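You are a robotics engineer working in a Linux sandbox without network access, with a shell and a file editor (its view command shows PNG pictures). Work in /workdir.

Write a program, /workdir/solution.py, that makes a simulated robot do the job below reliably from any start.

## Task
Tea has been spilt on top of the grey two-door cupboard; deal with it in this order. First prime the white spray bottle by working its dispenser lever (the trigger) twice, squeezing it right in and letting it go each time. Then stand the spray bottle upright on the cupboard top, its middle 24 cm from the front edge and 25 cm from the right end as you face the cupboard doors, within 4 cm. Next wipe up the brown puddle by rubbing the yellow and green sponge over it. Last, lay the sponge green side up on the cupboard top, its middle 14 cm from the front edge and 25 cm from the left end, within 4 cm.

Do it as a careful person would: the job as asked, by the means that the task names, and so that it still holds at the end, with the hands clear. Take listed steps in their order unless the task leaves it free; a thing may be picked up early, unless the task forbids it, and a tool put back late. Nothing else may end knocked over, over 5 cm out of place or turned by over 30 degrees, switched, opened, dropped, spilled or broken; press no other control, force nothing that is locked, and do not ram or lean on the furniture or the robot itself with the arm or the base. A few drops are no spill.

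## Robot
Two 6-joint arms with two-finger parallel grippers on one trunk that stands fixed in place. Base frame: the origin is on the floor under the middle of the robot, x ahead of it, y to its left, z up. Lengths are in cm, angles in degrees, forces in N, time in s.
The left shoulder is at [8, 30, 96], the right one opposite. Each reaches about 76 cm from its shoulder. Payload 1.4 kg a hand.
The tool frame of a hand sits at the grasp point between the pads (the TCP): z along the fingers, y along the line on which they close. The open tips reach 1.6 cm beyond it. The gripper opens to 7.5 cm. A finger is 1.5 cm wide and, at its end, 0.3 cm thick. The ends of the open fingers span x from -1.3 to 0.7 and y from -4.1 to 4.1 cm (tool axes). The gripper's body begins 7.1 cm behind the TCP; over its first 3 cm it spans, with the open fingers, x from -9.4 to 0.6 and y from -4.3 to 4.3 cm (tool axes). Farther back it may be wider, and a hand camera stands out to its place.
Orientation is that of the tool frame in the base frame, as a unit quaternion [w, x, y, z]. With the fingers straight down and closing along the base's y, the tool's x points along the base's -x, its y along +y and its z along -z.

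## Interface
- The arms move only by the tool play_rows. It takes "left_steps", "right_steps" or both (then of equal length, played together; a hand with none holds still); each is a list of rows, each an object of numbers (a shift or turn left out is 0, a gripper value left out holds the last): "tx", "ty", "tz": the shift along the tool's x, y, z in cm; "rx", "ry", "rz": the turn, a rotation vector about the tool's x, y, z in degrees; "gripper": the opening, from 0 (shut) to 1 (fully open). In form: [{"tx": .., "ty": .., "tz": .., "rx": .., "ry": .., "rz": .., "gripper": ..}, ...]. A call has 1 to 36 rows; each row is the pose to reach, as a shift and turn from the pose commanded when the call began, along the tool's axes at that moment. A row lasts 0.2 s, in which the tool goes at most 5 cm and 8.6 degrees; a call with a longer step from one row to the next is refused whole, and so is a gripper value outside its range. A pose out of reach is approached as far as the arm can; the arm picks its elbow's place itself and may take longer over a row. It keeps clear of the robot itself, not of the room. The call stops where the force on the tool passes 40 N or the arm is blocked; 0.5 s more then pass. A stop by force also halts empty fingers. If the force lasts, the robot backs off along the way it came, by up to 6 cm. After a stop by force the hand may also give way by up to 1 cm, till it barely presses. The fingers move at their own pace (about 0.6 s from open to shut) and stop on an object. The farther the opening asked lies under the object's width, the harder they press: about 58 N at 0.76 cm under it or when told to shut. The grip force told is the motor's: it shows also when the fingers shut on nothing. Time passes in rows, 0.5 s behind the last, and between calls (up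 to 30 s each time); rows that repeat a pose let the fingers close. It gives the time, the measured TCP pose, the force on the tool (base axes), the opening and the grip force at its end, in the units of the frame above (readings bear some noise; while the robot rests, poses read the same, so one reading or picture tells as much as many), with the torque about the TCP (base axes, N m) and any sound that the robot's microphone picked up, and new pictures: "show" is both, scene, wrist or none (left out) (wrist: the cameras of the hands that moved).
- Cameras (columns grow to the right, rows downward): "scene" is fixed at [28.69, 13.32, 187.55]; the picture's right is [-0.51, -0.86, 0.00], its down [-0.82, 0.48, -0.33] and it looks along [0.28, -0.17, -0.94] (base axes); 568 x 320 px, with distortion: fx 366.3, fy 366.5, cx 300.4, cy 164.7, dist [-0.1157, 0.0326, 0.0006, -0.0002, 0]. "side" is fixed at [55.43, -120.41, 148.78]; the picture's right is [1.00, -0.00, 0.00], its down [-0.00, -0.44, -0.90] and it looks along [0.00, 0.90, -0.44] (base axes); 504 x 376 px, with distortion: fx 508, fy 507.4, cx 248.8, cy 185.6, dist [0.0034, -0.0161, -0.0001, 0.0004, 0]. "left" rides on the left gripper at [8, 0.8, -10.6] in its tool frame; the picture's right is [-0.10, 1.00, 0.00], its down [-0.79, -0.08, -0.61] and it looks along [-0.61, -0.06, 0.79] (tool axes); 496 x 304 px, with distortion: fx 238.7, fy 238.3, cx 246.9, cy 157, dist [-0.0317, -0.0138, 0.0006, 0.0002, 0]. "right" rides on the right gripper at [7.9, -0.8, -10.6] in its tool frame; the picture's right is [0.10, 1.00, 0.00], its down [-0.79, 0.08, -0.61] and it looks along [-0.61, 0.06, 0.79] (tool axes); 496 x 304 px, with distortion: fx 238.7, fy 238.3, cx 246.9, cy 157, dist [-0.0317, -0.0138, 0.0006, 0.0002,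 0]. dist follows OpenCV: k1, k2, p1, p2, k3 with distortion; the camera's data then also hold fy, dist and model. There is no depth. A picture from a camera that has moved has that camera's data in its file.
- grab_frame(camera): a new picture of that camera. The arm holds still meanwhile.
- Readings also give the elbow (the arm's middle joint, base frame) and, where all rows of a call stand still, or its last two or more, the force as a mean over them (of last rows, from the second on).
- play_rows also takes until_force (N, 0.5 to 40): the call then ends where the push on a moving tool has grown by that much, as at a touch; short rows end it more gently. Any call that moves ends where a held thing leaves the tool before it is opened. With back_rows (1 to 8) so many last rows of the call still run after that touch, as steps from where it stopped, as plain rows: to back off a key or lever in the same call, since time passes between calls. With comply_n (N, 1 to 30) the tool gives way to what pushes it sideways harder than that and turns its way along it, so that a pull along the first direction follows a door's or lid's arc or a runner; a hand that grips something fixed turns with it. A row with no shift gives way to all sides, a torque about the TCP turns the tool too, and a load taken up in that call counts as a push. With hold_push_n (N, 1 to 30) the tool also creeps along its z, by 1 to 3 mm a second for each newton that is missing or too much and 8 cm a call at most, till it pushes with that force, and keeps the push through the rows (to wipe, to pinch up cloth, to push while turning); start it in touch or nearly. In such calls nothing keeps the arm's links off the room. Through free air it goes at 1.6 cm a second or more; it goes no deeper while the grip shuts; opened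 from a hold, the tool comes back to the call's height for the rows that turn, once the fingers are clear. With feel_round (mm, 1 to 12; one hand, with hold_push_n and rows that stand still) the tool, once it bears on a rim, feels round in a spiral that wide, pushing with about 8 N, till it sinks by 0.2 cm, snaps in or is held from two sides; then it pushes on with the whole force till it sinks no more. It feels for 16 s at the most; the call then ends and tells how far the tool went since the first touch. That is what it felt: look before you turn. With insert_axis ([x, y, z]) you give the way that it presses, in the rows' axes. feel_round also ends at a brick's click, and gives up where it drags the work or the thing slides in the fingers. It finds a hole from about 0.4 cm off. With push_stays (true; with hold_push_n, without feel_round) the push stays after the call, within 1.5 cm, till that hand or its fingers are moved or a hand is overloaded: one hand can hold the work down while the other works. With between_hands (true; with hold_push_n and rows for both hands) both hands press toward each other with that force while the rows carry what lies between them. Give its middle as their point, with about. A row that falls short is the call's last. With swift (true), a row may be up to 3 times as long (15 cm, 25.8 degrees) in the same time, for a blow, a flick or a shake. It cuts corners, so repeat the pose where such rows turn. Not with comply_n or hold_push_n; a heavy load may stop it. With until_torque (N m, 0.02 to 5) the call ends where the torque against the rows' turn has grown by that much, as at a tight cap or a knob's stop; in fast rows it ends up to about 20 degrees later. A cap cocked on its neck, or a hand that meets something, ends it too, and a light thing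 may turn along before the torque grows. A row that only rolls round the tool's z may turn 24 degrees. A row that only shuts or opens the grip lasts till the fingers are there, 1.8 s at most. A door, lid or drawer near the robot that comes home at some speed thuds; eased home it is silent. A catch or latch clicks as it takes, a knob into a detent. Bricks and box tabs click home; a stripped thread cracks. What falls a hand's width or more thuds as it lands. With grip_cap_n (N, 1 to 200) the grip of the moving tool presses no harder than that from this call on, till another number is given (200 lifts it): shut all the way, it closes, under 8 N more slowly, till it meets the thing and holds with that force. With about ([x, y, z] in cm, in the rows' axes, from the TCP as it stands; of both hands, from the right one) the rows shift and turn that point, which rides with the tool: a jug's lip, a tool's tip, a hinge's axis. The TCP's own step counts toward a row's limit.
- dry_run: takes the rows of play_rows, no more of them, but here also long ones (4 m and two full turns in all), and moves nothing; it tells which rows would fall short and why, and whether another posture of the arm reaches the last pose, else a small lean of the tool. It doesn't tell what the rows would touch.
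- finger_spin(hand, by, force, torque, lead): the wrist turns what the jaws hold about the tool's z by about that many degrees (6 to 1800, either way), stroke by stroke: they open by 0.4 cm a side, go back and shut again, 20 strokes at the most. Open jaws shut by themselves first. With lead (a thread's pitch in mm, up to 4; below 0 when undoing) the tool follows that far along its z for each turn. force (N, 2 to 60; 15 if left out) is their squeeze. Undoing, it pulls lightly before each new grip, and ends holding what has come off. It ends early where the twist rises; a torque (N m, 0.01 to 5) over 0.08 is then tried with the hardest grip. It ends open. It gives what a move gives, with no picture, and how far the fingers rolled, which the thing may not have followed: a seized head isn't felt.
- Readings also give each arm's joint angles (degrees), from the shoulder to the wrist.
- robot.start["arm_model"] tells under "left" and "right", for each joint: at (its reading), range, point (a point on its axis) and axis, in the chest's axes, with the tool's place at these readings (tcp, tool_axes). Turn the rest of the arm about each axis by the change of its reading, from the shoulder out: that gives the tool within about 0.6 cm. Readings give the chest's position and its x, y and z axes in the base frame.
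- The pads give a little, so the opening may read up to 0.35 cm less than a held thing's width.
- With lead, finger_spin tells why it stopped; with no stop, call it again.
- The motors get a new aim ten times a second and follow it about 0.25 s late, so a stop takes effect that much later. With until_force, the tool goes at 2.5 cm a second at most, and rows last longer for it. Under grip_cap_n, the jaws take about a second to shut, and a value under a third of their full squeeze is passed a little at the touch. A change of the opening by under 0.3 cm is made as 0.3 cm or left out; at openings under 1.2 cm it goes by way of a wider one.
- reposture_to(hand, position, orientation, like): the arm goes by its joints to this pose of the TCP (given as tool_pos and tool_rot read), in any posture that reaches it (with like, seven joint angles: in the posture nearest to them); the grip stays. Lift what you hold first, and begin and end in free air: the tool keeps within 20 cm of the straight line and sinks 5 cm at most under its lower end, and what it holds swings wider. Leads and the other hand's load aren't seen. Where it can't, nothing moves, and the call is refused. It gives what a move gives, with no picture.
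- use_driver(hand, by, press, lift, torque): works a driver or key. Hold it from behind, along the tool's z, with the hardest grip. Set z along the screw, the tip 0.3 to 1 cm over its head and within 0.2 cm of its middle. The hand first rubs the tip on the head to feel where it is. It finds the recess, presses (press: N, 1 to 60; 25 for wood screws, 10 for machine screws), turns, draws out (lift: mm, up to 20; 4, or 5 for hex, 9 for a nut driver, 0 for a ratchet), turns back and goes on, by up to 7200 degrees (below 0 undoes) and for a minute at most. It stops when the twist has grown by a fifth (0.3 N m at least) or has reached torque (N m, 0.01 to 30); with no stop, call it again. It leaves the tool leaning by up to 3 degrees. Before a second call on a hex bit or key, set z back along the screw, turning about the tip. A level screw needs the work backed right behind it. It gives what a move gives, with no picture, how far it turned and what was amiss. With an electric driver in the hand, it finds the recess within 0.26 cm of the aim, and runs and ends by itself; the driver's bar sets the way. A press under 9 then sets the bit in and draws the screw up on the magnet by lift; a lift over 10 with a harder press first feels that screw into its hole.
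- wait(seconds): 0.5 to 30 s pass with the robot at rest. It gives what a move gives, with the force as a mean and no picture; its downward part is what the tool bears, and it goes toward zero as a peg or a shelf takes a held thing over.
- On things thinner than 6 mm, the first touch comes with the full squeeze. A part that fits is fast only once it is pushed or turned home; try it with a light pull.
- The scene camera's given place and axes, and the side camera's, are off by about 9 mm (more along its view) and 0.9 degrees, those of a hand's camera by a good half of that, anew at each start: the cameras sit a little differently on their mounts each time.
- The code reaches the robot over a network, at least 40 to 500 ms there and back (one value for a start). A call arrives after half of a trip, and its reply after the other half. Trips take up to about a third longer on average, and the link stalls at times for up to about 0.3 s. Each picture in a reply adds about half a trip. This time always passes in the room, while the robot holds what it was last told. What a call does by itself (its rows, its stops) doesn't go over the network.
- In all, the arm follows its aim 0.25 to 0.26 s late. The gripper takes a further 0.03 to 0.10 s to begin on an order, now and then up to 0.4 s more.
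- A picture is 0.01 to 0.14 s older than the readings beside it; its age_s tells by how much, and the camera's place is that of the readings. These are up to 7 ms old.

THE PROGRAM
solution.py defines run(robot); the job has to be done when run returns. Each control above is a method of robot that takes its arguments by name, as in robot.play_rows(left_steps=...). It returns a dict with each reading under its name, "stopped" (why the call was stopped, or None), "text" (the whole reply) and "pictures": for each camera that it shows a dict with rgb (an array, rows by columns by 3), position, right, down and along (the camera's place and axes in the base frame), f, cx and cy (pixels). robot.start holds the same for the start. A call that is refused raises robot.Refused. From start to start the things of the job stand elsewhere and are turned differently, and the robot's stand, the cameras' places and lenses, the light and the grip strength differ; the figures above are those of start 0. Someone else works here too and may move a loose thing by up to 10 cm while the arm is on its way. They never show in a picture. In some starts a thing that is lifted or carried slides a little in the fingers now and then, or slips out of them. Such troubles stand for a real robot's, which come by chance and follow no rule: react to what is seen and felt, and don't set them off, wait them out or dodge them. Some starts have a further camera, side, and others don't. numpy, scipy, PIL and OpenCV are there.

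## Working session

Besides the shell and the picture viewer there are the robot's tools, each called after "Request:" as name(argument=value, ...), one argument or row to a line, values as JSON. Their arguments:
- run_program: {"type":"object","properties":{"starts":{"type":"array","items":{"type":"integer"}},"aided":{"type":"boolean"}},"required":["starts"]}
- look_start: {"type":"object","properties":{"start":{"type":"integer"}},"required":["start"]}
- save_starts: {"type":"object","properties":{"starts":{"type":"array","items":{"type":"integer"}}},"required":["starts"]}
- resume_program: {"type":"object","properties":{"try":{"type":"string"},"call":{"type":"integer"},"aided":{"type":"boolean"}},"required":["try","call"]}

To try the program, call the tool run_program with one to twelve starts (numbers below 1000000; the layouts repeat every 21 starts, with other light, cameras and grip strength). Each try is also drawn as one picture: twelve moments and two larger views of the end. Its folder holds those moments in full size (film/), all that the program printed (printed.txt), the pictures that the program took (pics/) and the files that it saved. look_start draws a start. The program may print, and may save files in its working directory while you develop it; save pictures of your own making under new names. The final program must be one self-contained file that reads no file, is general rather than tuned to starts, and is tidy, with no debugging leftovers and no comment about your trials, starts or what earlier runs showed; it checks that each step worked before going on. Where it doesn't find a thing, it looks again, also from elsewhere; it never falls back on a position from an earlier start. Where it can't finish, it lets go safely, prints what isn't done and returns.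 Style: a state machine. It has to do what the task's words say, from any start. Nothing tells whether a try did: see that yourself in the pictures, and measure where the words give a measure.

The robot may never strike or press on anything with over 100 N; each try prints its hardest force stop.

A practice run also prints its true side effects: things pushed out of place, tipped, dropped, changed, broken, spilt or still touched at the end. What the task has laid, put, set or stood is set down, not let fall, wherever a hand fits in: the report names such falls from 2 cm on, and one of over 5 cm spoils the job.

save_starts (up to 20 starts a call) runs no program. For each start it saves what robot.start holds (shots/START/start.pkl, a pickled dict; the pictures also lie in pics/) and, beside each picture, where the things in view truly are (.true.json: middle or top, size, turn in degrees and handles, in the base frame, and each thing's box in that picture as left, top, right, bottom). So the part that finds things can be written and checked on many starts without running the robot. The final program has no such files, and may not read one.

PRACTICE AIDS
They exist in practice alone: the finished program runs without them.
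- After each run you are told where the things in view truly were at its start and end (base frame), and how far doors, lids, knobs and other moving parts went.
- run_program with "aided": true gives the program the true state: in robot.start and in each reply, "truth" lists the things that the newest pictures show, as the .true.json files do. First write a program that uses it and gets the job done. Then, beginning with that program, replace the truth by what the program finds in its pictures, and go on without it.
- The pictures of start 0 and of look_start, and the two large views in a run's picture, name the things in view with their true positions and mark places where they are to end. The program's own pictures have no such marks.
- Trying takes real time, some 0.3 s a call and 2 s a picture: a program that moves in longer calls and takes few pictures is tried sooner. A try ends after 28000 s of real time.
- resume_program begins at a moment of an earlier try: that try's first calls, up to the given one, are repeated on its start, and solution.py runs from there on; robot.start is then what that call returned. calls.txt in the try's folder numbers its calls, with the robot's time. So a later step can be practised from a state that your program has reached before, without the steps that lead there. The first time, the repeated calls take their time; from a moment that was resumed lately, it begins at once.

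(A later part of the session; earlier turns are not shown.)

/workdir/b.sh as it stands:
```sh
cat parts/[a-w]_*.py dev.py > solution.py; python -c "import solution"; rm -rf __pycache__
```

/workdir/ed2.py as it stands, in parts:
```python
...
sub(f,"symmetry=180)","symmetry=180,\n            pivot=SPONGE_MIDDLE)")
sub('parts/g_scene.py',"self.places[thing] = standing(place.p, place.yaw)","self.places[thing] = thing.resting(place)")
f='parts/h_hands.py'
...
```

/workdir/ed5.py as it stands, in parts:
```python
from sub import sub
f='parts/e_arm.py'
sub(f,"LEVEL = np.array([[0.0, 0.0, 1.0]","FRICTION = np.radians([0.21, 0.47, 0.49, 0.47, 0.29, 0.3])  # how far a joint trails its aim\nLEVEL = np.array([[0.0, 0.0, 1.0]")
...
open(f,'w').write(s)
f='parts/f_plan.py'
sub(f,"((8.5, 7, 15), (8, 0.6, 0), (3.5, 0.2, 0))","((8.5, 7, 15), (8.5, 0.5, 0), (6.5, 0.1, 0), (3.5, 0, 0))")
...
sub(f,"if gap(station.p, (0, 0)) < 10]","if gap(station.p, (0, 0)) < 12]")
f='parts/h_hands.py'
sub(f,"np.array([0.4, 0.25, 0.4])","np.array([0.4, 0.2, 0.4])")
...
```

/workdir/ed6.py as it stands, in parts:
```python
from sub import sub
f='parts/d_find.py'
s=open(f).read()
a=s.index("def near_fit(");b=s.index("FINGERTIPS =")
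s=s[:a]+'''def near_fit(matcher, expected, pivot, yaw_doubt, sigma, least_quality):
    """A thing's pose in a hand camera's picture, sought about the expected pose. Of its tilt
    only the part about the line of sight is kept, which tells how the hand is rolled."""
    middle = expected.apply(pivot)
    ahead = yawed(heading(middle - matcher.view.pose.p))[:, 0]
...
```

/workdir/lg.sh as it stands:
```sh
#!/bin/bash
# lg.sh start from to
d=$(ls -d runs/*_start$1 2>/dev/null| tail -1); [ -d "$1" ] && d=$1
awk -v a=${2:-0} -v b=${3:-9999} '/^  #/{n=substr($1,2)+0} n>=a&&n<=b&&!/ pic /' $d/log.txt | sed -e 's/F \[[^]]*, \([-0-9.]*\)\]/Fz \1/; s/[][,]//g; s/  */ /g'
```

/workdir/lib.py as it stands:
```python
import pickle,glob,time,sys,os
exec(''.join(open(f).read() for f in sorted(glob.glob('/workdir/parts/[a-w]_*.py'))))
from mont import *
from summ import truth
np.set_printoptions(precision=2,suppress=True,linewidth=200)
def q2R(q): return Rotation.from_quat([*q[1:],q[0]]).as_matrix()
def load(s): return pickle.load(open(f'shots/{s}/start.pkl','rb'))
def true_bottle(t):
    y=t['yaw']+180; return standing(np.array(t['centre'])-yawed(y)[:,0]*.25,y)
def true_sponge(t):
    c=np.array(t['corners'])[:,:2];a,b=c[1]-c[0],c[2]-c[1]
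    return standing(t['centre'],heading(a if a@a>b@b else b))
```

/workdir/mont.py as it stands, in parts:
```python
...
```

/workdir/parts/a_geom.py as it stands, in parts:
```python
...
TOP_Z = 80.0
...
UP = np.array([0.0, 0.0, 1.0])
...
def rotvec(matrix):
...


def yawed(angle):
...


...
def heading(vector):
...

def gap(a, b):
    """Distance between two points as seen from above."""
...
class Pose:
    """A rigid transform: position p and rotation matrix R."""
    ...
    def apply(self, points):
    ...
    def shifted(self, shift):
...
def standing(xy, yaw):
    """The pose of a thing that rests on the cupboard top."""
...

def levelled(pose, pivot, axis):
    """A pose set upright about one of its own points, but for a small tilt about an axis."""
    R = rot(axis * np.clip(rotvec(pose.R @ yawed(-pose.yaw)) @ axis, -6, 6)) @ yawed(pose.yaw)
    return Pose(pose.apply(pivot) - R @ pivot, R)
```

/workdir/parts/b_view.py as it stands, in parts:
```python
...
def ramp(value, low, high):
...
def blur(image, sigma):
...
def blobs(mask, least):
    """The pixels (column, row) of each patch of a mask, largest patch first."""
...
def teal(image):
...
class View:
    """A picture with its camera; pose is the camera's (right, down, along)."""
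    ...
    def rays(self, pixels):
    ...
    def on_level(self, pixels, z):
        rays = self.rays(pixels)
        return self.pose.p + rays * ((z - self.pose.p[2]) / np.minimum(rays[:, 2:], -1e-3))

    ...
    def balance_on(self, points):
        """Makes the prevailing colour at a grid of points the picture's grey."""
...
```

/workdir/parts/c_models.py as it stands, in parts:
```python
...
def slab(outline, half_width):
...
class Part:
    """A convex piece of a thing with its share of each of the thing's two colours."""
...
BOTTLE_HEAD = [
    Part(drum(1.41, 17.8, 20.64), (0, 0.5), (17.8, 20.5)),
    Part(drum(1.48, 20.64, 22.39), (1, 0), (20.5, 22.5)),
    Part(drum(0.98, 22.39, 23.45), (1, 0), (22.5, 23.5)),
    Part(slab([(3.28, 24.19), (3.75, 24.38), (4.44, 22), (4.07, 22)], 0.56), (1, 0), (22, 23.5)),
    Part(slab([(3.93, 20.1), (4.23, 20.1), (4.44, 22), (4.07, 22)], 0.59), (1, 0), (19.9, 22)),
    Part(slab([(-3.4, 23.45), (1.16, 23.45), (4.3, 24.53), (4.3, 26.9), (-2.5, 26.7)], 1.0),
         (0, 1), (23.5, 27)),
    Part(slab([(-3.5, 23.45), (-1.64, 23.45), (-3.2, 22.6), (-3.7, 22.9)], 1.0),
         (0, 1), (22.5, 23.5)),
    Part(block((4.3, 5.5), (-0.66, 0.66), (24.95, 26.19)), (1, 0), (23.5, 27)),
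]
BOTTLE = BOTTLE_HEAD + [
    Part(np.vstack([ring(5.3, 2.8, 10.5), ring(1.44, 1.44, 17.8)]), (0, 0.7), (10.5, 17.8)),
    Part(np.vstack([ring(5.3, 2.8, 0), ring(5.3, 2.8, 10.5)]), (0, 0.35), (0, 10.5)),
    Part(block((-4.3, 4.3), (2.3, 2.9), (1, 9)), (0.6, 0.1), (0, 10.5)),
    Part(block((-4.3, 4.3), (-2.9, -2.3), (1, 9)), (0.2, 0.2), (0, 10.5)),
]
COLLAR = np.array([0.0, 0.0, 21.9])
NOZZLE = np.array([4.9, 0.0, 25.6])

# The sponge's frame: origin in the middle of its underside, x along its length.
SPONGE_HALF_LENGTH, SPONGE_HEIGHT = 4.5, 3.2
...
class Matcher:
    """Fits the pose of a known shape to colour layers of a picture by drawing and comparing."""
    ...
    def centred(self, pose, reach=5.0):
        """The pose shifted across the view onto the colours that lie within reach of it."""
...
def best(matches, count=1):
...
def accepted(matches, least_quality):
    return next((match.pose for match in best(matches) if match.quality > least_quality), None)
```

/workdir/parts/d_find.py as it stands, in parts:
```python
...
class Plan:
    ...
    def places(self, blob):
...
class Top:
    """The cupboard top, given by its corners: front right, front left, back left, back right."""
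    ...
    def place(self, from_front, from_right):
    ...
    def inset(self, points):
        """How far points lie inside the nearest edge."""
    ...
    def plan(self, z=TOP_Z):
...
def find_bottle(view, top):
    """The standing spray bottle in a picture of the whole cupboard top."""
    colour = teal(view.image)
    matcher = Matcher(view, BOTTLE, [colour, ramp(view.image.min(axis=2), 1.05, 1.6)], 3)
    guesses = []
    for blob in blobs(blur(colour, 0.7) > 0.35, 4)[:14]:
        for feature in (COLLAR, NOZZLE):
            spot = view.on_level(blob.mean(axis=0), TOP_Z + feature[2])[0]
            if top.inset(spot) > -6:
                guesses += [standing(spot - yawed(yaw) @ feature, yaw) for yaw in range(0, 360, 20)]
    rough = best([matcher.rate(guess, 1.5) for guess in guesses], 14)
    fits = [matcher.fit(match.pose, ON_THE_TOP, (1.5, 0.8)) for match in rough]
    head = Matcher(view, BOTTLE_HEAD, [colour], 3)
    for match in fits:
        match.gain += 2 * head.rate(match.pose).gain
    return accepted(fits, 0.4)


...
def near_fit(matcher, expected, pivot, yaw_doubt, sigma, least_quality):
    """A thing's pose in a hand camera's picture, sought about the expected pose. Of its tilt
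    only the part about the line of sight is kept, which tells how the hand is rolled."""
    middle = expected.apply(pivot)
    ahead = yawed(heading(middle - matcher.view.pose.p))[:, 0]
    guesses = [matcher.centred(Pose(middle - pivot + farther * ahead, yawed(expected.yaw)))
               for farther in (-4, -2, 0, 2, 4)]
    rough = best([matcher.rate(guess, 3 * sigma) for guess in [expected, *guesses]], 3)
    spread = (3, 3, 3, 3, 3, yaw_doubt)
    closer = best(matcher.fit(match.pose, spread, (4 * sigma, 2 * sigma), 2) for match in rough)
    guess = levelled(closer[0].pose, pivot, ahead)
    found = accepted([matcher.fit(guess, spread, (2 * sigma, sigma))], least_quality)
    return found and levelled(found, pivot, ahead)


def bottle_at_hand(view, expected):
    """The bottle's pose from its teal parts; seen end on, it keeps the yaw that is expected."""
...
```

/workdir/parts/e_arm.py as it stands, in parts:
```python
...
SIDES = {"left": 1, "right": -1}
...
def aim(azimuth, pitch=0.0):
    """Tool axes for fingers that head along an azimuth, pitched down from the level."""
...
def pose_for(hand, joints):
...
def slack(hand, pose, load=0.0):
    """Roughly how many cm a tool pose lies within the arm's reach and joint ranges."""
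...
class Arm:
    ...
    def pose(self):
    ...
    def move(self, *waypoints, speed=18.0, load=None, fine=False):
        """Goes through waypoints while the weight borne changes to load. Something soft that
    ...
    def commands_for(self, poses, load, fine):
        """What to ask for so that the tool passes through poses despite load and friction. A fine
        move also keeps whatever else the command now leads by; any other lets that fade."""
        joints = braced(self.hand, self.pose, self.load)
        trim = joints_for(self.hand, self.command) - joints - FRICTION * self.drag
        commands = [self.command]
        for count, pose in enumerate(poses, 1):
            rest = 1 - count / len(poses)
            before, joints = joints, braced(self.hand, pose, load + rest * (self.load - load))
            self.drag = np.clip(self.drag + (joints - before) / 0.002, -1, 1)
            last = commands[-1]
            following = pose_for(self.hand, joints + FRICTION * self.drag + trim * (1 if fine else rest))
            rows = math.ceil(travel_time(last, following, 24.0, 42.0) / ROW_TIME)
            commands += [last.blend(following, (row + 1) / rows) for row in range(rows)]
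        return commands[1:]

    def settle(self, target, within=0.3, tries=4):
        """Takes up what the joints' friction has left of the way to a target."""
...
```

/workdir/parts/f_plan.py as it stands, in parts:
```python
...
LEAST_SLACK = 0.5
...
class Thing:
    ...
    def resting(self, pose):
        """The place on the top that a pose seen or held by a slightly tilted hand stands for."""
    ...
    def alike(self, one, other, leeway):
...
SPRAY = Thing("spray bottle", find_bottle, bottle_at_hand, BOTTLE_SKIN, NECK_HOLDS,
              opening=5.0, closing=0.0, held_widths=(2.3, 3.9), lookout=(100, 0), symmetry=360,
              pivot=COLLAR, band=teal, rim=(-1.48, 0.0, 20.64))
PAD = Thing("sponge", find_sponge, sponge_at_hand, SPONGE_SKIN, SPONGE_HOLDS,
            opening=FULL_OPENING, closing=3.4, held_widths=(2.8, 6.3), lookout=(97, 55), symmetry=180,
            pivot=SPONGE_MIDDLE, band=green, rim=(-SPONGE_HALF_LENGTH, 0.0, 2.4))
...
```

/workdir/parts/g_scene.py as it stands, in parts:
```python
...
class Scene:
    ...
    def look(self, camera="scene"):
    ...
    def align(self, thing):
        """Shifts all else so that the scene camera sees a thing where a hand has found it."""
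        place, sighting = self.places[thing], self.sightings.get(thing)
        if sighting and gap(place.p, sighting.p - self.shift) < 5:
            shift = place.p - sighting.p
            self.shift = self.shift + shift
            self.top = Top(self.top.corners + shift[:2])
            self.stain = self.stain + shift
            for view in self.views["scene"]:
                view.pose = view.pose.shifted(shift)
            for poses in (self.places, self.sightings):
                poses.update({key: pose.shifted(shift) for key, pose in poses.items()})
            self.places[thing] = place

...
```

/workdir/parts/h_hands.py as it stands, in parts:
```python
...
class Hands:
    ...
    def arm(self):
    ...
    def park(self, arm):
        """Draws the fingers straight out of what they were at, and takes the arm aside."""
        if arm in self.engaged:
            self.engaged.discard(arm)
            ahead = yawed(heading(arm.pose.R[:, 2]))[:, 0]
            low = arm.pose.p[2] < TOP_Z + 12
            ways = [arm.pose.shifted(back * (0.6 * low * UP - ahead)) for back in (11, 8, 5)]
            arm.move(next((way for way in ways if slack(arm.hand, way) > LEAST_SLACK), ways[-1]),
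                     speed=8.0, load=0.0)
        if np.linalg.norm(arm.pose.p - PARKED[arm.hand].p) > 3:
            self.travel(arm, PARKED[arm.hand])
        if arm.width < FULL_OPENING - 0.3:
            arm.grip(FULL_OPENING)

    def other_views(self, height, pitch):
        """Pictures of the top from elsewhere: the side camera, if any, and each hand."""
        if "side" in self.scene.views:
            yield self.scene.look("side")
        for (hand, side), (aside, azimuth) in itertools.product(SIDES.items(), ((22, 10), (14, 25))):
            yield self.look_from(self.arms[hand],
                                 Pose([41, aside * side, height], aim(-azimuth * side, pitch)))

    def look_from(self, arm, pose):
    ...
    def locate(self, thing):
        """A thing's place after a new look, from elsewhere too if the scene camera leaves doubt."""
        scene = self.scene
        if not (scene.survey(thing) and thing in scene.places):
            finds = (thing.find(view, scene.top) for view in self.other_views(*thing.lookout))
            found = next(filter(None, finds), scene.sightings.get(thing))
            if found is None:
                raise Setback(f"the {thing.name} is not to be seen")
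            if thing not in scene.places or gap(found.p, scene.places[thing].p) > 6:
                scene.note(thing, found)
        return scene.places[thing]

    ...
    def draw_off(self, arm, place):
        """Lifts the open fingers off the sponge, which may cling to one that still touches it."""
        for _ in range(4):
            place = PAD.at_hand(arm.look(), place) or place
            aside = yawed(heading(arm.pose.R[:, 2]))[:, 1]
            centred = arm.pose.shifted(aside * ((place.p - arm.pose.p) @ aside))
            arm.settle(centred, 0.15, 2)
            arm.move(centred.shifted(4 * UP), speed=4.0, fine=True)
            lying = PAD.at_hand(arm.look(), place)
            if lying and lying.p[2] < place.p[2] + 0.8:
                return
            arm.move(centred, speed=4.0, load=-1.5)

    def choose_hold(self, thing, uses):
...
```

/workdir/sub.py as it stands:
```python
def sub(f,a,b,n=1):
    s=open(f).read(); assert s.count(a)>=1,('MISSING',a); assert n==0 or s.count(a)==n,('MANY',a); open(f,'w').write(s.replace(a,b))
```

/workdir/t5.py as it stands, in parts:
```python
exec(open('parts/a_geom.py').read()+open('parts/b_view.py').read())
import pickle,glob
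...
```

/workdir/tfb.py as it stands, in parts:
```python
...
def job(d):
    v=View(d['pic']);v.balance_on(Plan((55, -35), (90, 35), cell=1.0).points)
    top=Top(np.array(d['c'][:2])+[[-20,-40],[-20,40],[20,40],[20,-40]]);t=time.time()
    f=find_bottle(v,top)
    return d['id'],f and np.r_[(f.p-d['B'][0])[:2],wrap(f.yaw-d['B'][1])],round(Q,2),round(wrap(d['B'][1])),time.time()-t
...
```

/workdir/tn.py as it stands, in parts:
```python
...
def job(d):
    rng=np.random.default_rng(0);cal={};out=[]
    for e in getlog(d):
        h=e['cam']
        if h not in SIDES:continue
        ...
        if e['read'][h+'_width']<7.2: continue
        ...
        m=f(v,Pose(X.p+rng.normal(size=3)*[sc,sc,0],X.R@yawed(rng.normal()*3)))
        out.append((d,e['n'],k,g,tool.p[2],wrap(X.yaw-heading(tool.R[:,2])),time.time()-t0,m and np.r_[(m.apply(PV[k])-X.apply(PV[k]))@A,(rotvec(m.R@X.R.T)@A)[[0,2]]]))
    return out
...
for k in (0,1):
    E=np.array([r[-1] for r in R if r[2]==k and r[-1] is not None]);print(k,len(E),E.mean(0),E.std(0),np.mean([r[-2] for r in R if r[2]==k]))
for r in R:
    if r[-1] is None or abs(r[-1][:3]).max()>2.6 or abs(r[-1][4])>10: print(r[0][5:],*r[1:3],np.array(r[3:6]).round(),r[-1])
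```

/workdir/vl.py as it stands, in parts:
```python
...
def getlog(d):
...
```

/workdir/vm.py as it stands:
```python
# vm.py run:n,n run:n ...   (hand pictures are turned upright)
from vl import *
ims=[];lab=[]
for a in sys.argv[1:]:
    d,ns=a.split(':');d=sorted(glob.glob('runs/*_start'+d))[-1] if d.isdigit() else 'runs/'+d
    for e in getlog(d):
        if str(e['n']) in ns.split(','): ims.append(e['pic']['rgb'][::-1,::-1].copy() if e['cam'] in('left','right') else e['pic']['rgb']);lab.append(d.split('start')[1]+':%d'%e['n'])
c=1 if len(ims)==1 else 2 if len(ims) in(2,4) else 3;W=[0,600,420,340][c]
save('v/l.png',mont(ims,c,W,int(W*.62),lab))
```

View /workdir/v/l.png

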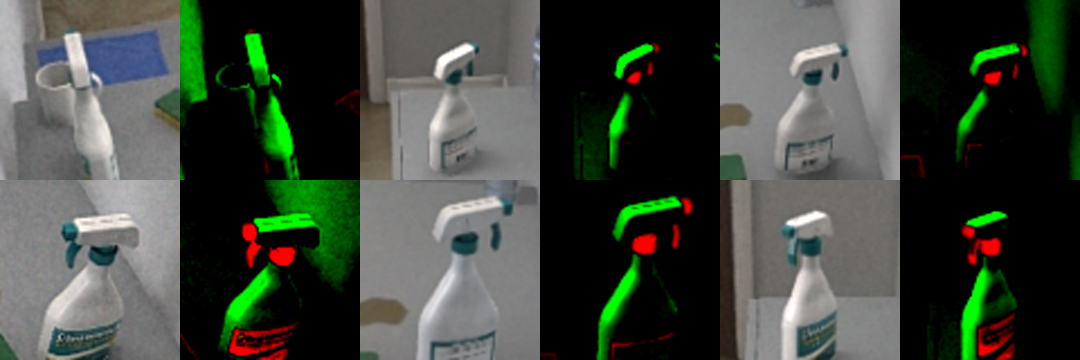

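```bash
cd /workdir && python - <<'E'
from sub import sub
sub('parts/c_models.py','''(4.3, 26.9), (-2.5, 26.7)], 1.0),
         (0, 1), (23.5, 27)),''','''(4.3, 26.9), (-2.5, 26.7)], 1.0),
         (0, 0.3), (23.5, 26.8)),''')
sub('parts/c_models.py','''         (0, 1), (22.5, 23.5)),''','''         (0, 0.3), (22.5, 23.5)),''')
sub('parts/c_models.py','''(24.95, 26.19)), (1, 0), (23.5, 27)),''','''(24.95, 26.19)), (1, 0), (23.5, 26.8)),''')
sub('parts/c_models.py','''BOTTLE = BOTTLE_HEAD + [
''','''BOTTLE = BOTTLE_HEAD + [
    Part(slab([(-2.8, 26.2), (-2.5, 26.7), (4.3, 26.9)], 1.0), (0, 0.8), (26.8, 27)),
''')
sub('parts/c_models.py','(0, 0.7), (10.5, 17.8)','(0, 0.4), (10.5, 17.8)')
sub('parts/c_models.py','(0, 0.35), (0, 10.5)','(0, 0.2), (0, 10.5)')
sub('parts/c_models.py','(0, 0.5), (17.8, 20.5)','(0, 0.2), (17.8, 20.5)')
sub('parts/c_models.py','(0.2, 0.2), (0, 10.5)','(0.08, 0.1), (0, 10.5)')
sub('parts/c_models.py','''NOZZLE = np.array([4.9, 0.0, 25.6])
''','''NOZZLE = np.array([4.9, 0.0, 25.6])
CROWN = np.array([0.7, 0.0, 26.5])
''')
sub('parts/d_find.py','''    colour = teal(view.image)
    matcher = Matcher(view, BOTTLE, [colour, ramp(view.image.min(axis=2), 1.05, 1.6)], 3)
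    guesses = []
    for blob in blobs(blur(colour, 0.7) > 0.35, 4)[:14]:
        for feature in (COLLAR, NOZZLE):
            spot = view.on_level(blob.mean(axis=0), TOP_Z + feature[2])[0]
            if top.inset(spot) > -6:
                guesses += [standing(spot - yawed(yaw) @ feature, yaw) for yaw in range(0, 360, 20)]
''','''    colour, light = teal(view.image), blur(view.image.min(axis=2), 0.5)
    ground, wide = [np.maximum(cv2.morphologyEx(light, cv2.MORPH_OPEN, np.ones((size, size))), 1.0)
                    for size in (27, 11)]
    matcher = Matcher(view, BOTTLE, [colour, 0.8 * ramp(light - ground, 0.05, 0.6)], 3)
    leads = [*itertools.product(blobs(blur(colour, 0.7) > 0.35, 4)[:14], (COLLAR, NOZZLE)),
             *itertools.product(blobs(light - wide > 0.3, 40)[:8], (CROWN,))]
    guesses = []
    for blob, feature in leads:
        spot = view.on_level(blob.mean(axis=0), TOP_Z + feature[2])[0]
        if top.inset(spot) > -6:
            guesses += [standing(spot - yawed(yaw) @ feature, yaw) for yaw in range(0, 360, 20)]
''')
sub('parts/b_view.py','''        rays = self.rays(pixels)
        return self.pose.p + rays * ((z - self.pose.p[2]) / np.minimum(rays[:, 2:], -1e-3))''','''        rays = self.rays(pixels)
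        return self.pose.p + rays / np.maximum(rays[:, 2:] / (z - self.pose.p[2]), 1e-4)''')
E
OMP_NUM_THREADS=1 python tfb.py scene;  OMP_NUM_THREADS=1 python tfb.py side | head -1
```

```text
183 185 std [1.1  1.31 2.94] Q [0.69 0.72 0.77 0.85] t 0.30846725927816854
017_start25:6 [ 2.98 -4.94 -3.32] 0.7 46
shot25 [ 2.98 -4.94 -3.53] 0.71 46
47 65 std [0.92 1.92 4.74] Q [0.56 0.56 0.67 0.76] t 0.3698278757242056
```

```bash
cd /workdir && sed 's/^    f=find_bottle(v,top)/    v.mask_out(standing(*d["B"]).apply(drum(9,-2,30)));v.image[v.clear<.5]=1;v.clear[:]=1;f=find_bottle(v,top)/; /^ok=/,$d' tfb.py > tfb2.py; echo "print(np.percentile([r[2] for r in R],[50,90,97,99,100]))" >> tfb2.py; OMP_NUM_THREADS=1 python tfb2.py scene; OMP_NUM_THREADS=1 python tfb2.py side
cat > tlo.py <<'E'
from lib import *
from vl import getlog
import lib
_acc=accepted
def acc(m,q):
    b=best(m);print(b and (round(b[0].quality,2),b[0].pose.p,round(b[0].pose.yaw)))
lib.accepted=acc
for e in getlog('runs/021_start33'):
    if e['n'] in (65,67,70,73,76):
        top=Top(np.array([69.8,-5])+[[-20,-40],[-20,40],[20,40],[20,-40]]);v=View(e['pic']);v.balance_on(top.plan().points[::4, ::4]);t=time.time();find_bottle(v,top);print(time.time()-t)
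E
python tlo.py; python vm.py 33:67,70,73,76
```

```text
[0.43 0.52 0.54 0.55 0.55]
[0.15 0.27 0.32 0.35 0.38]
(0.68, array([59.68, 17.49, 80.  ]), 14)
0.39335083961486816
(0.77, array([65.82,  5.06, 80.  ]), 44)
0.39587879180908203
(0.78, array([65.27,  6.59, 80.  ]), 42)
0.36019158363342285
(0.8, array([63.52, 10.92, 80.  ]), 33)
0.34627842903137207
(0.87, array([62.13,  9.41, 80.  ]), 33)
0.32569408416748047
```

View /workdir/v/l.png

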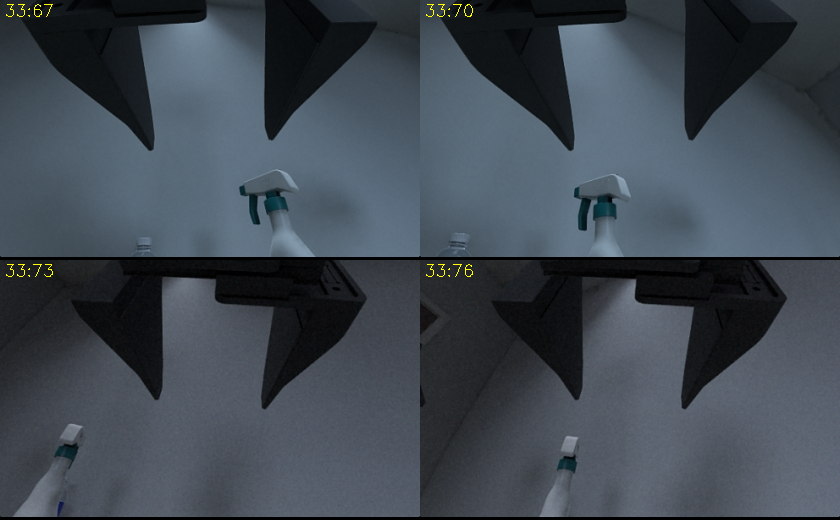

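```bash
cd /workdir && python - <<'E'
from sub import sub
sub('parts/c_models.py','''    return next((match.pose for match in best(matches) if match.quality > least_quality), None)''','''    good = best(match for match in matches if match.quality > least_quality)
    return good[0].pose if good else None''')
sub('parts/d_find.py','accepted(fits, 0.4)','accepted(fits, 0.6)')
sub('parts/g_scene.py','self.shift) < 5:','self.shift) < 8:')
sub('parts/h_hands.py','''        """Pictures of the top from elsewhere: the side camera, if any, and each hand."""
        if "side" in self.scene.views:
            yield self.scene.look("side")
        for (hand, side), (aside, azimuth) in itertools.product(SIDES.items(), ((22, 10), (14, 25))):
            yield self.look_from(self.arms[hand],
                                 Pose([41, aside * side, height], aim(-azimuth * side, pitch)))
''','''        """Pictures of the top from elsewhere: each hand, and the side camera if there is one."""
        for (aside, azimuth), (hand, side) in itertools.product(((22, 10), (14, 25)), SIDES.items()):
            yield self.look_from(self.arms[hand],
                                 Pose([41, aside * side, height], aim(-azimuth * side, pitch)))
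        if "side" in self.scene.views:
            yield self.scene.look("side")
''')
sub('parts/h_hands.py','''            finds = (thing.find(view, scene.top) for view in self.other_views(*thing.lookout))
            found = next(filter(None, finds), scene.sightings.get(thing))
''','''            finds = (thing.at_hand(view, rough) or rough for view in self.other_views(*thing.lookout)
                     if (rough := thing.find(view, scene.top)))
            found = next(finds, scene.sightings.get(thing))
''')
sub('parts/h_hands.py','gap(found.p, scene.places[thing].p) > 6','not thing.alike(found, scene.places[thing], 5.0)')
sub('parts/f_plan.py','lookout=(100, 0)','lookout=(99, 12)')
E
cat > tlo.py <<'E'
from lib import *
from vl import getlog
for e in getlog('runs/021_start33'):
    if e['n'] in (65,67,70,73,76):
        top=Top(np.array([69.8,-5])+[[-20,-40],[-20,40],[20,40],[20,-40]]);v=View(e['pic']);v.balance_on(top.plan().points[::4, ::4]);r=find_bottle(v,top);f=bottle_at_hand(v,r)
        print(r.p,f and (SPRAY.resting(f).p,f.yaw))
E
python tlo.py; ./lg.sh 32 60 70 | sed 's/trueS.*//' | cut -c1-150; grep -h "^draw " runs/021*/log.txt | awk '{print $2=="None"?"None":"ok"}' | sort | uniq -c; grep -h -B1 "^draw " runs/021*/log.txt | grep quality | awk '{print $2}' | sort | tr '\n' ' '; grep -h "^rim None" runs/021*/log.txt | wc -l
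```

```text
[59.68 17.49 80.  ] (array([60.12, 16.04, 80.  ]), 27.31509235820574)
[65.82  5.06 80.  ] (array([58.8 ,  8.66, 80.  ]), 29.997360100293015)
[65.27  6.59 80.  ] (array([58.98,  8.74, 80.  ]), 30.35209343805855)
[63.52 10.92 80.  ] (array([64.91, 12.33, 80.  ]), 32.82326588723459)
[62.13  9.41 80.  ] (array([63.48, 10.57, 80.  ]), 32.90770727183789)
 #60 t76.6 R n4 62.58 12.97 101.46 az34 p-6 Fz -10.7 w 3.04 58.3 
HELD 0.92 -0.1 -6.26 yaw-89 tilt2 81.6 108.8 w 3.04
rim 0.15
carry to (74.2 -15.7 80.0 y-90) load 9.3
 #62 t79.4 R n7 65.52 5.78 102.5 az25 p-7 Fz -7.8 w 3.23 57.9 
HELD 0.12 0.3 -8.9 yaw-98 tilt5 79.9 107.4 w 3.23
rim -2.5
!! the spray bottle has slid in the fingers
 #64 t81.4 R n6 65.5 5.76 102.33 az25 p-7 Fz -5.6 w 3.23 57.7 
 #65 t85.9 R n19 65.46 5.83 101.8 az25 p-6 Fz 2.1 w 3.23 57.7 
 #66 t87.6 R n5 65.48 5.82 102.0 az25 p-6 Fz -0.8 w 3.23 58.0 
near spray bottle (65.8 6.0 80.4 y-64) trueB(65.6 6.0 foot79.9 y-73 t5) 
 #67 t89.2 R n2 65.44 5.9 101.88 az25 p-6 Fz -0.3 w 3.84 0.1 
 #68 t90.5 R n2 65.45 5.91 101.8 az25 p-6 Fz -1.0 w 5.02 0.1 
 #69 t93.0 R n9 55.52 1.21 101.42 az25 p-6 Fz -2.4 w 5.06 0.0 
 #70 t96.4 R n14 40.96 -35.97 107.96 az0 p-0 Fz -3.7 w 5.06 0.1 
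     50 ok
0.88 0.89 0.89 0.89 0.89 0.9 0.9 0.9 0.9 0.9 0.91 0.91 0.92 0.92 0.92 0.92 0.93 0.93 0.93 0.94 0.94 0.94 0.95 0
```

```bash
cd /workdir && python - <<'E'
from sub import sub
sub('parts/h_hands.py','scene.places[thing], 5.0)','scene.places[thing], 7.0)')
sub('parts/h_hands.py','''            low = arm.pose.p[2] < TOP_Z + 12
            ways = [arm.pose.shifted(back * (0.6 * low * UP - ahead)) for back in (11, 8, 5)]
            arm.move(next((way for way in ways if slack(arm.hand, way) > LEAST_SLACK), ways[-1]),
                     speed=8.0, load=0.0)
''','''            rise = max(TOP_Z + 9 - arm.pose.p[2], 0) * UP
            ways = [arm.pose.shifted(rise - back * ahead) for back in (11, 8, 5)]
            out = next((way for way in ways if slack(arm.hand, way) > LEAST_SLACK), ways[-1])
            arm.move(arm.pose.shifted(rise / 2), out, speed=8.0, load=0.0)
''')
E
cat > mv.py <<'E'
# jumps of things that are not held
import sys,glob,pickle,numpy as np
for d in sorted(sum([glob.glob('runs/%s*'%a) for a in sys.argv[1:]],[])):
    try: L=pickle.load(open(d+'/log.pkl','rb'))
    except: continue
    P={};held=False
    for e in L:
        if not e['cam']:
            if e['sq']>3: P.pop('sponge',0);P.pop('spray bottle',0)
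            continue
        for t in e.get('truth') or []:
            if t['name'] in('sponge','spray bottle','mug','filled water bottle'):
                c=np.array(t['centre'])
                if t['name'] in P and np.linalg.norm(c-P[t['name']])>1.5: print(d[5:],e['n'],t['name'],P[t['name']],(c-P[t['name']]).round(1))
                P[t['name']]=c
E
python mv.py 01 02
```

```text
010_start0 92 spray bottle [60.3 18.  93.5] [ 15.  -32.6   0. ]
010_start0 124 sponge [ 60.3 -21.6  81.6] [1.5 0.3 0. ]
010_start0 145 sponge [ 63.9 -19.7  81.6] [2.5 0.9 0. ]
010_start12 73 spray bottle [60.2  8.5 93.5] [ 14.3 -29.4   0. ]
010_start12 110 sponge [ 59.3 -24.   81.6] [-1.7 -0.1  2.2]
010_start12 123 sponge [ 57.6 -24.1  83.8] [ 1.6 25.6 -2.2]
010_start12 176 sponge [59.2  1.4 81.6] [5.  7.7 0. ]
010_start13 82 spray bottle [55.   2.4 93.5] [ 21.3 -27.1   0. ]
010_start13 121 sponge [ 58.1 -37.9  81.6] [-3.3 11.1  2.5]
010_start13 134 sponge [ 54.8 -26.8  84.1] [ 2.8 27.6 -2.5]
010_start13 171 sponge [57.6  0.8 81.6] [6.7 4.3 0. ]
011_start0 93 spray bottle [60.5 18.1 93.5] [ 15.1 -35.    0. ]
011_start0 185 spray bottle [ 75.6 -16.9  93.5] [-2.2  1.   0. ]
011_start0 229 sponge [ 60.3 -21.6  81.6] [-2.2  3.5  2.1]
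011_start0 242 sponge [ 58.1 -18.1  83.7] [-0.3 17.8 -2.1]
011_start0 271 sponge [57.8 -0.3 81.6] [ 6.  14.6  0. ]
011_start1 71 spray bottle [64.7 15.3 93.5] [ 15.3 -29.8   0. ]
011_start1 107 sponge [ 63.5 -24.2  81.6] [-0.4  4.4  2.1]
011_start1 116 sponge [ 63.1 -19.8  83.7] [ 0.1 -0.1 -2.1]
011_start19 85 spray bottle [63.1  6.1 93.5] [ 16.1 -31.9   0. ]
011_start19 104 sponge [ 63.4 -33.3  81.6] [-3.8  1.6  0. ]
011_start19 142 sponge [ 59.6 -31.7  81.6] [-1.5  3.9  2.2]
011_start19 151 sponge [ 58.1 -27.8  83.8] [ 0.4 -0.1 -2.2]
011_start2 73 spray bottle [59.   7.  93.5] [ 16.3 -31.6   0. ]
011_start2 92 sponge [ 53.3 -26.7  81.6] [ 3.4 -0.3  0. ]
011_start2 116 sponge [ 56.7 -27.   81.6] [7.9 8.6 0. ]
011_start2 149 sponge [ 64.6 -18.4  81.6] [-8.8 -8.2  2.5]
011_start2 162 sponge [ 55.8 -26.6  84.1] [ 2.4 24.6 -2.5]
011_start2 192 sponge [59.6 -2.7 81.6] [6.2 6.8 0. ]
011_start4 27 spray bottle [62.4 14.9 93.5] [0.9 1.3 0. ]
011_start4 107 spray bottle [63.8 16.4 93.5] [ 17.5 -30.8   0. ]
011_start7 25 spray bottle [59.  10.9 93.5] [-0.4 -1.5  0. ]
011_start7 29 spray bottle [58.6  9.4 93.5] [-0.8 -1.5  0. ]
011_start7 33 spray bottle [57.8  7.9 93.5] [-0.5 -2.5  0. ]
011_start7 94 spray bottle [57.6  4.8 93.5] [ 16.1 -26.1   0. ]
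011_start7 147 sponge [ 60.1 -20.4  81.6] [-1.6 -2.6  3.3]
011_start7 160 sponge [ 58.5 -23.   84.9] [ 0.1 21.9 -3.3]
011_start7 186 sponge [58.6 -1.1 81.6] [ 5.2 10.7  0. ]
012_start1 102 spray bottle [66.7 15.9 93.5] [-2.7 -5.3  0. ]
012_start1 188 spray bottle [66.   9.2 93.5] [-4.   0.7  0. ]
012_start1 227 spray bottle [65.2 12.7 93.6] [ 10.7   8.1 -10.9]
012_start4 180 spray bottle [61.2  7.9 93.5] [-1.  2.  0.]
013_start1 69 spray bottle [64.8 15.4 93.5] [-0.4 -2.2  0. ]
014_start0 79 spray bottle [60.3 18.1 93.5] [ 14. -35.   0.]
014_start0 119 sponge [ 60.3 -21.6  81.6] [-2.7  1.8  2.1]
014_start0 132 sponge [ 57.6 -19.8  83.7] [ 0.7 19.8 -2.1]
014_start0 147 sponge [59.3  0.3 82.5] [0.6 3.9 0.7]
014_start1 74 spray bottle [64.9 15.2 93.5] [ 15.  -29.9   0. ]
014_start1 110 sponge [ 63.7 -24.2  81.6] [-1.   4.1  2.1]
014_start1 123 sponge [ 62.7 -20.1  83.7] [ 1.9  3.  -0.1]
014_start16 77 spray bottle [57.2  8.1 93.5] [ 17.9 -32.6   0. ]
014_start16 113 sponge [ 57.6 -32.4  81.6] [-2.6  4.9  1.9]
014_start16 126 sponge [ 55.  -27.5  83.5] [ 3.2 27.9 -1.9]
014_start16 152 sponge [58.2  0.4 81.6] [5.6 4.1 0. ]
014_start19 71 spray bottle [63.1  6.2 93.5] [ 15.9 -32.4   0. ]
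014_start19 88 sponge [ 63.4 -33.3  81.6] [-4.4  1.4  0. ]
014_start19 117 sponge [ 59.4 -31.9  81.6] [10.4 13.   0. ]
014_start19 149 sponge [ 69.8 -18.9  81.6] [-8.3 -9.3  2.6]
014_start19 162 sponge [ 61.5 -28.2  84.2] [ 2.4 25.9 -2.6]
014_start19 195 sponge [64.  -2.4 81.6] [5.6 7.  0. ]
014_start2 76 spray bottle [59.   7.  93.5] [ 16.1 -31.6   0. ]
014_start2 94 sponge [ 53.3 -26.7  81.6] [ 3.4 -0.3  0. ]
014_start2 123 sponge [ 56.7 -27.   81.6] [-1.   0.1  2.5]
014_start2 136 sponge [ 55.7 -26.9  84.1] [ 2.7 25.  -2.5]
014_start2 148 sponge [58.4 -1.9 81.6] [ 1.4 -0.9  0. ]
014_start2 181 sponge [60.4 -3.4 81.6] [4.3 7.5 0. ]
014_start4 66 spray bottle [62.3 14.7 93.5] [ 18.  -29.5   0. ]
014_start4 115 sponge [ 61.8 -20.   81.6] [1.3 0.  2.2]
014_start4 128 sponge [ 63.1 -20.   83.8] [ 0.2 19.9 -2.2]
014_start4 156 sponge [64.6 -0.8 81.6] [ 6.3 15.1  0. ]
014_start6 66 spray bottle [59.1  8.7 93.5] [ 17.2 -28.9   0. ]
014_start6 108 sponge [ 57.4 -28.4  81.6] [0.3 5.1 3. ]
014_start6 121 sponge [ 57.7 -23.3  84.6] [ 1.  21.5 -3. ]
014_start6 150 sponge [59.1 -2.1 81.6] [ 5.1 11.1  0. ]
014_start9 71 spray bottle [60.4 13.5 93.5] [ 13.2 -32.2   0. ]
014_start9 89 sponge [ 60.1 -25.7  81.6] [-9.   0.9  0. ]
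014_start9 132 sponge [ 51.  -24.8  81.6] [5.2 2.  2. ]
014_start9 145 sponge [ 56.2 -22.8  83.6] [ 2.5 21.2 -2. ]
014_start9 171 sponge [58.7 -1.6 81.6] [ 5.1 11.1  0. ]
021_start29 152 sponge [59.2  0.6 82.9] [-1.5  2.  -1.3]
```

```bash
cd /workdir; ./lg.sh 29 140 156 | sed 's/trueB([^)]*)//' | cut -c1-150; grep -h "^draw " runs/021*/log.txt | sed 's/.*top//' | awk '{printf "%s ",$1}'
```

```text
 #140 t205.8 R n5 57.77 0.15 84.7 az-2 p41 Fz 0.3 w 3.46 8.3 
HELD 0.34 -0.24 -1. yaw-2 tiltNone 85.6 w 3.46
rim -0.95
 #142 t208.8 R n10 58.09 0.25 82.34 az-3 p39 Fz 4.3 w 3.5 9.5 
 #143 t210.7 R n5 57.98 0.13 82.51 az-2 p40 Fz 2.1 w 3.46 8.9 
 #144 t212.4 R n5 58.22 0.12 82.89 az-3 p40 Fz -0.3 w 3.46 8.3 
near sponge (58.1 0.4 80.7 y-0)  trueS(58.5 0.1 81.9 top83.9 y-4)
 #145 t214.0 R n2 58.23 0.24 83.04 az-2 p40 Fz -1.0 w 4.03 6.9 
 #146 t215.3 R n2 58.38 0.3 83.17 az-2 p39 Fz -0.3 w 7.49 0.0 
draw_off
draw (58.4 0.2 79.8 y-0) 4  trueS(58.8 0.3 81.6 top83.2 y-3)
 #148 t218.1 R n8 57.82 -0.21 85.8 az-3 p41 Fz -2.6 w 7.49 0.0 
 quality 0.94 (59.1 0.6 79.8 y2)
draw (59.5 0.3 79.7 y2) 6  trueS(59.2 0.6 82.9 top85.8 y5)
drawn
 #150 t221.3 R n11 46.71 0.53 92.09 az-3 p41 Fz -0.6 w 7.49 0.2 
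 #151 t224.8 R n14 41.03 -36.01 107.97 az-0 p0 Fz 2.5 w 7.49 0.1 
survey sponge (57.5 2.8 80.0 y38) shift -0.19 -0.08 top 69.65 0.49  trueS(57.7 2.6 81.6 top83.2 y37)
approach sponge right psi0 az38 pitch47 lean0 slack5.1
 #153 t228.9 R n14 50.84 -2.45 89.84 az37 p62 Fz 0.6 w 7.49 0.1 
near sponge (57.3 3.0 79.4 y42)  trueS(57.7 2.6 81.6 top83.2 y37)
 #155 t230.8 R n4 50.92 -2.52 88.64 az40 p62 Fz 1.9 w 7.49 0.0 
near sponge (57.6 3.1 79.1 y43)  trueS(57.7 2.6 81.6 top83.2 y37)
83.2 83.2 83.2 83.2 83.2 83.2 83.2 83.2 83.2 83.2 83.2 83.2 83.2 85.8 83.2 83.2 83.2 83.2 83.2 83.2 83.2 83.2 83.2 83.2 83.2 83.2 83.2 83.2 83.2 83.2 83.2 83.2 83.2 83.2 83.2 83.2 83.2 83.2 83.2 83.2 83.2 83.2 83.2 83.2 83.2 83.2 83.2 83.2 83.2 83.2 
```

```bash
cd /workdir && python vm.py 29:141,147,149
```

```text
(no output)
```

View /workdir/v/l.png

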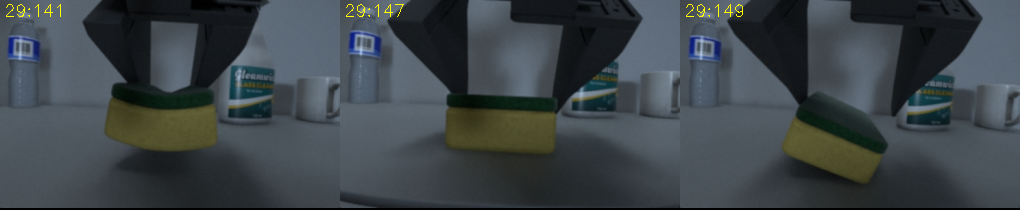

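```bash
cd /workdir && cat > dr.py <<'E'
from lib import *
import re
E=[]
for d in sorted(glob.glob('runs/%s_*'%sys.argv[1])):
    L={e['n']:e for e in pickle.load(open(d+'/log.pkl','rb')) if not e['cam']};on=False;o=''
    for l in open(d+'/log.txt'):
        if l.startswith('draw_off'): on=True;o+=' |'
        if l.startswith('drawn'): on=False
        if on and l.startswith('  #') and 'pic' not in l:
            e=L[int(l.split()[0][1:])];a,b,c=[pose_for(e['hand'],q) for q in (e['q0'],e['q1'],e['c'][-1])];A=yawed(heading(a.R[:,2]))
            o+=' (%.1f %.1f %.1f;%.1f)'%(*((b.p-a.p)@A),((c.p-b.p)@A)[1])
    print(d[-2:],o)
E
python dr.py 021
```

```text
26  | (-0.2 -0.2 2.9;0.1) | (-0.3 -0.1 2.7;-0.1)
27  | (-0.4 -0.3 2.8;0.1) | (-0.4 0.0 3.1;0.0)
28  | (-0.2 0.2 0.0;0.1) (0.2 0.1 -0.1;-0.2) (-0.4 -0.3 3.0;0.1) | (-0.3 -0.0 3.0;-0.1)
29  | (-0.5 -0.5 2.6;0.2) | (-0.3 -0.2 3.0;0.3) | (-0.4 0.1 3.2;-0.0)
30  | (-0.4 -0.3 3.0;0.1) | (0.0 -0.3 0.0;-0.2) (-0.2 0.1 3.3;-0.1)
31  | (-0.3 -0.1 3.2;0.0) | (-0.1 -0.1 -0.1;-0.3) (-0.0 -0.2 -0.1;-0.2) (-0.1 -0.0 3.5;-0.1)
32  | (-0.4 -0.1 2.8;0.2) | (-0.1 -0.3 -0.2;-0.1) (-0.0 -0.0 0.1;-0.1) (-0.2 0.1 3.2;-0.2)
33  | (-0.3 -0.3 3.0;0.0) | (-0.6 -0.1 2.9;0.5)
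34  | (-0.3 -0.5 2.9;0.0) | (-0.2 -0.2 3.1;0.0)
35  | (-0.4 0.3 -0.2;0.1) (0.7 -0.0 0.3;-0.2) (-0.6 -0.1 3.0;0.1) | (-0.5 -0.1 3.0;-0.0)
36  | (-0.3 -0.3 3.0;0.0) | (-0.5 -0.1 3.1;-0.0)
37  | (-0.5 -0.1 2.9;0.3) | (-0.3 -0.3 2.9;-0.0)
```

```bash
cd /workdir && python - <<'E'
from sub import sub
sub('parts/e_arm.py','np.clip(self.drag + (joints - before) / 0.002, -1, 1)','np.clip(self.drag * (1 if fine else 0.5) + (joints - before) / 0.002, -1, 1)')
sub('parts/h_hands.py','''            centred = arm.pose.shifted(aside * ((place.p - arm.pose.p) @ aside))
            arm.settle(centred, 0.15, 2)
            arm.move(centred.shifted(4 * UP), speed=4.0, fine=True)
''','''            centred = arm.pose.shifted(aside * ((place.apply(PAD.pivot) - arm.pose.p) @ aside))
            arm.move(centred, speed=2.5, load=0.0)
            arm.move(centred.shifted(3.5 * UP), speed=4.0)
''')
sub('parts/h_hands.py','''            arm.move(centred, speed=4.0, load=-1.5)
''','''            arm.move(centred, speed=4.0, load=-1.0)
''')
sub('parts/d_find.py','''    return found and levelled(found, pivot, ahead)''','''    return levelled(found, pivot, ahead) if found and found.tilt < 15 else None''')
sub('tn.py','PV=[','''import lib
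TL=[]
def _acc(m,q):
    TL.append(m[0].pose.tilt);return accepted(m,q)
lib.accepted=_acc
PV=[''')
sub('tn.py','time.time()-t0,m and','TL[-1],m and')
sub('tn.py','np.mean([r[-2] for r in R if r[2]==k])','np.percentile([r[-2] for r in R if r[2]==k],[50,90,99,100])')
sub('tn.py','.round(),r[-1])','.round(),round(r[-2]),r[-1])')
E
OMP_NUM_THREADS=1 python tn.py runs/021* | cut -c1-150 | head -30
```

```text
0 185 [-0.16  0.09  0.38 -0.56  0.52] [0.95 0.4  0.96 2.64 2.92] [3.67 6.32 7.59 7.81]
1 201 [-0.16 -0.1  -0.16 -0.87  0.51] [0.3  0.57 0.61 1.92 3.  ] [ 5.65  9.19 11.34 18.49]
021_start27 194 0 [20. 99. -3.] 2 [ 3.04  0.31  1.13  0.8  -2.28]
021_start29 149 1 [ 2. 86.  9.] 18 None
021_start33 73 0 [ 36. 100.  23.] 2 [ 4.81  3.14  0.03  0.49 -1.51]
021_start33 76 0 [ 30. 100.   8.] 2 [ 2.94  0.53 -0.08  1.79  3.96]
021_start37 43 0 [ 20. 101.  83.] 3 [ 0.84  0.03  2.3  -0.98 10.7 ]
```

```bash
cd /workdir && python - <<'E'
from sub import sub
sub('parts/a_geom.py','''def levelled(pose, pivot, axis):''','''def lean(pose, axis):
    """How far a pose is tilted about a level axis."""
    return rotvec(pose.R @ yawed(-pose.yaw)) @ axis


def levelled(pose, pivot, axis):''')
sub('parts/a_geom.py','np.clip(rotvec(pose.R @ yawed(-pose.yaw)) @ axis, -6, 6)','np.clip(lean(pose, axis), -6, 6)')
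sub('parts/d_find.py','found.tilt < 15','abs(lean(found, ahead)) < 11')
sub('parts/d_find.py','''"""A thing's pose in a hand camera's picture, sought about the expected pose. Of its tilt
    only the part''','''"""An upright thing's pose in a hand camera's picture, sought about the expected pose. Of its
    tilt only the part''')
sub('parts/h_hands.py','centred.shifted(3.5 * UP)','centred.shifted((place.p - centred.p + 6.5) * UP)')
E
sh b.sh; OMP_NUM_THREADS=1 python tn.py runs/021* | cut -c1-150 | grep None
```

```text
021_start29 149 1 [ 2. 86.  9.] 18 None
```

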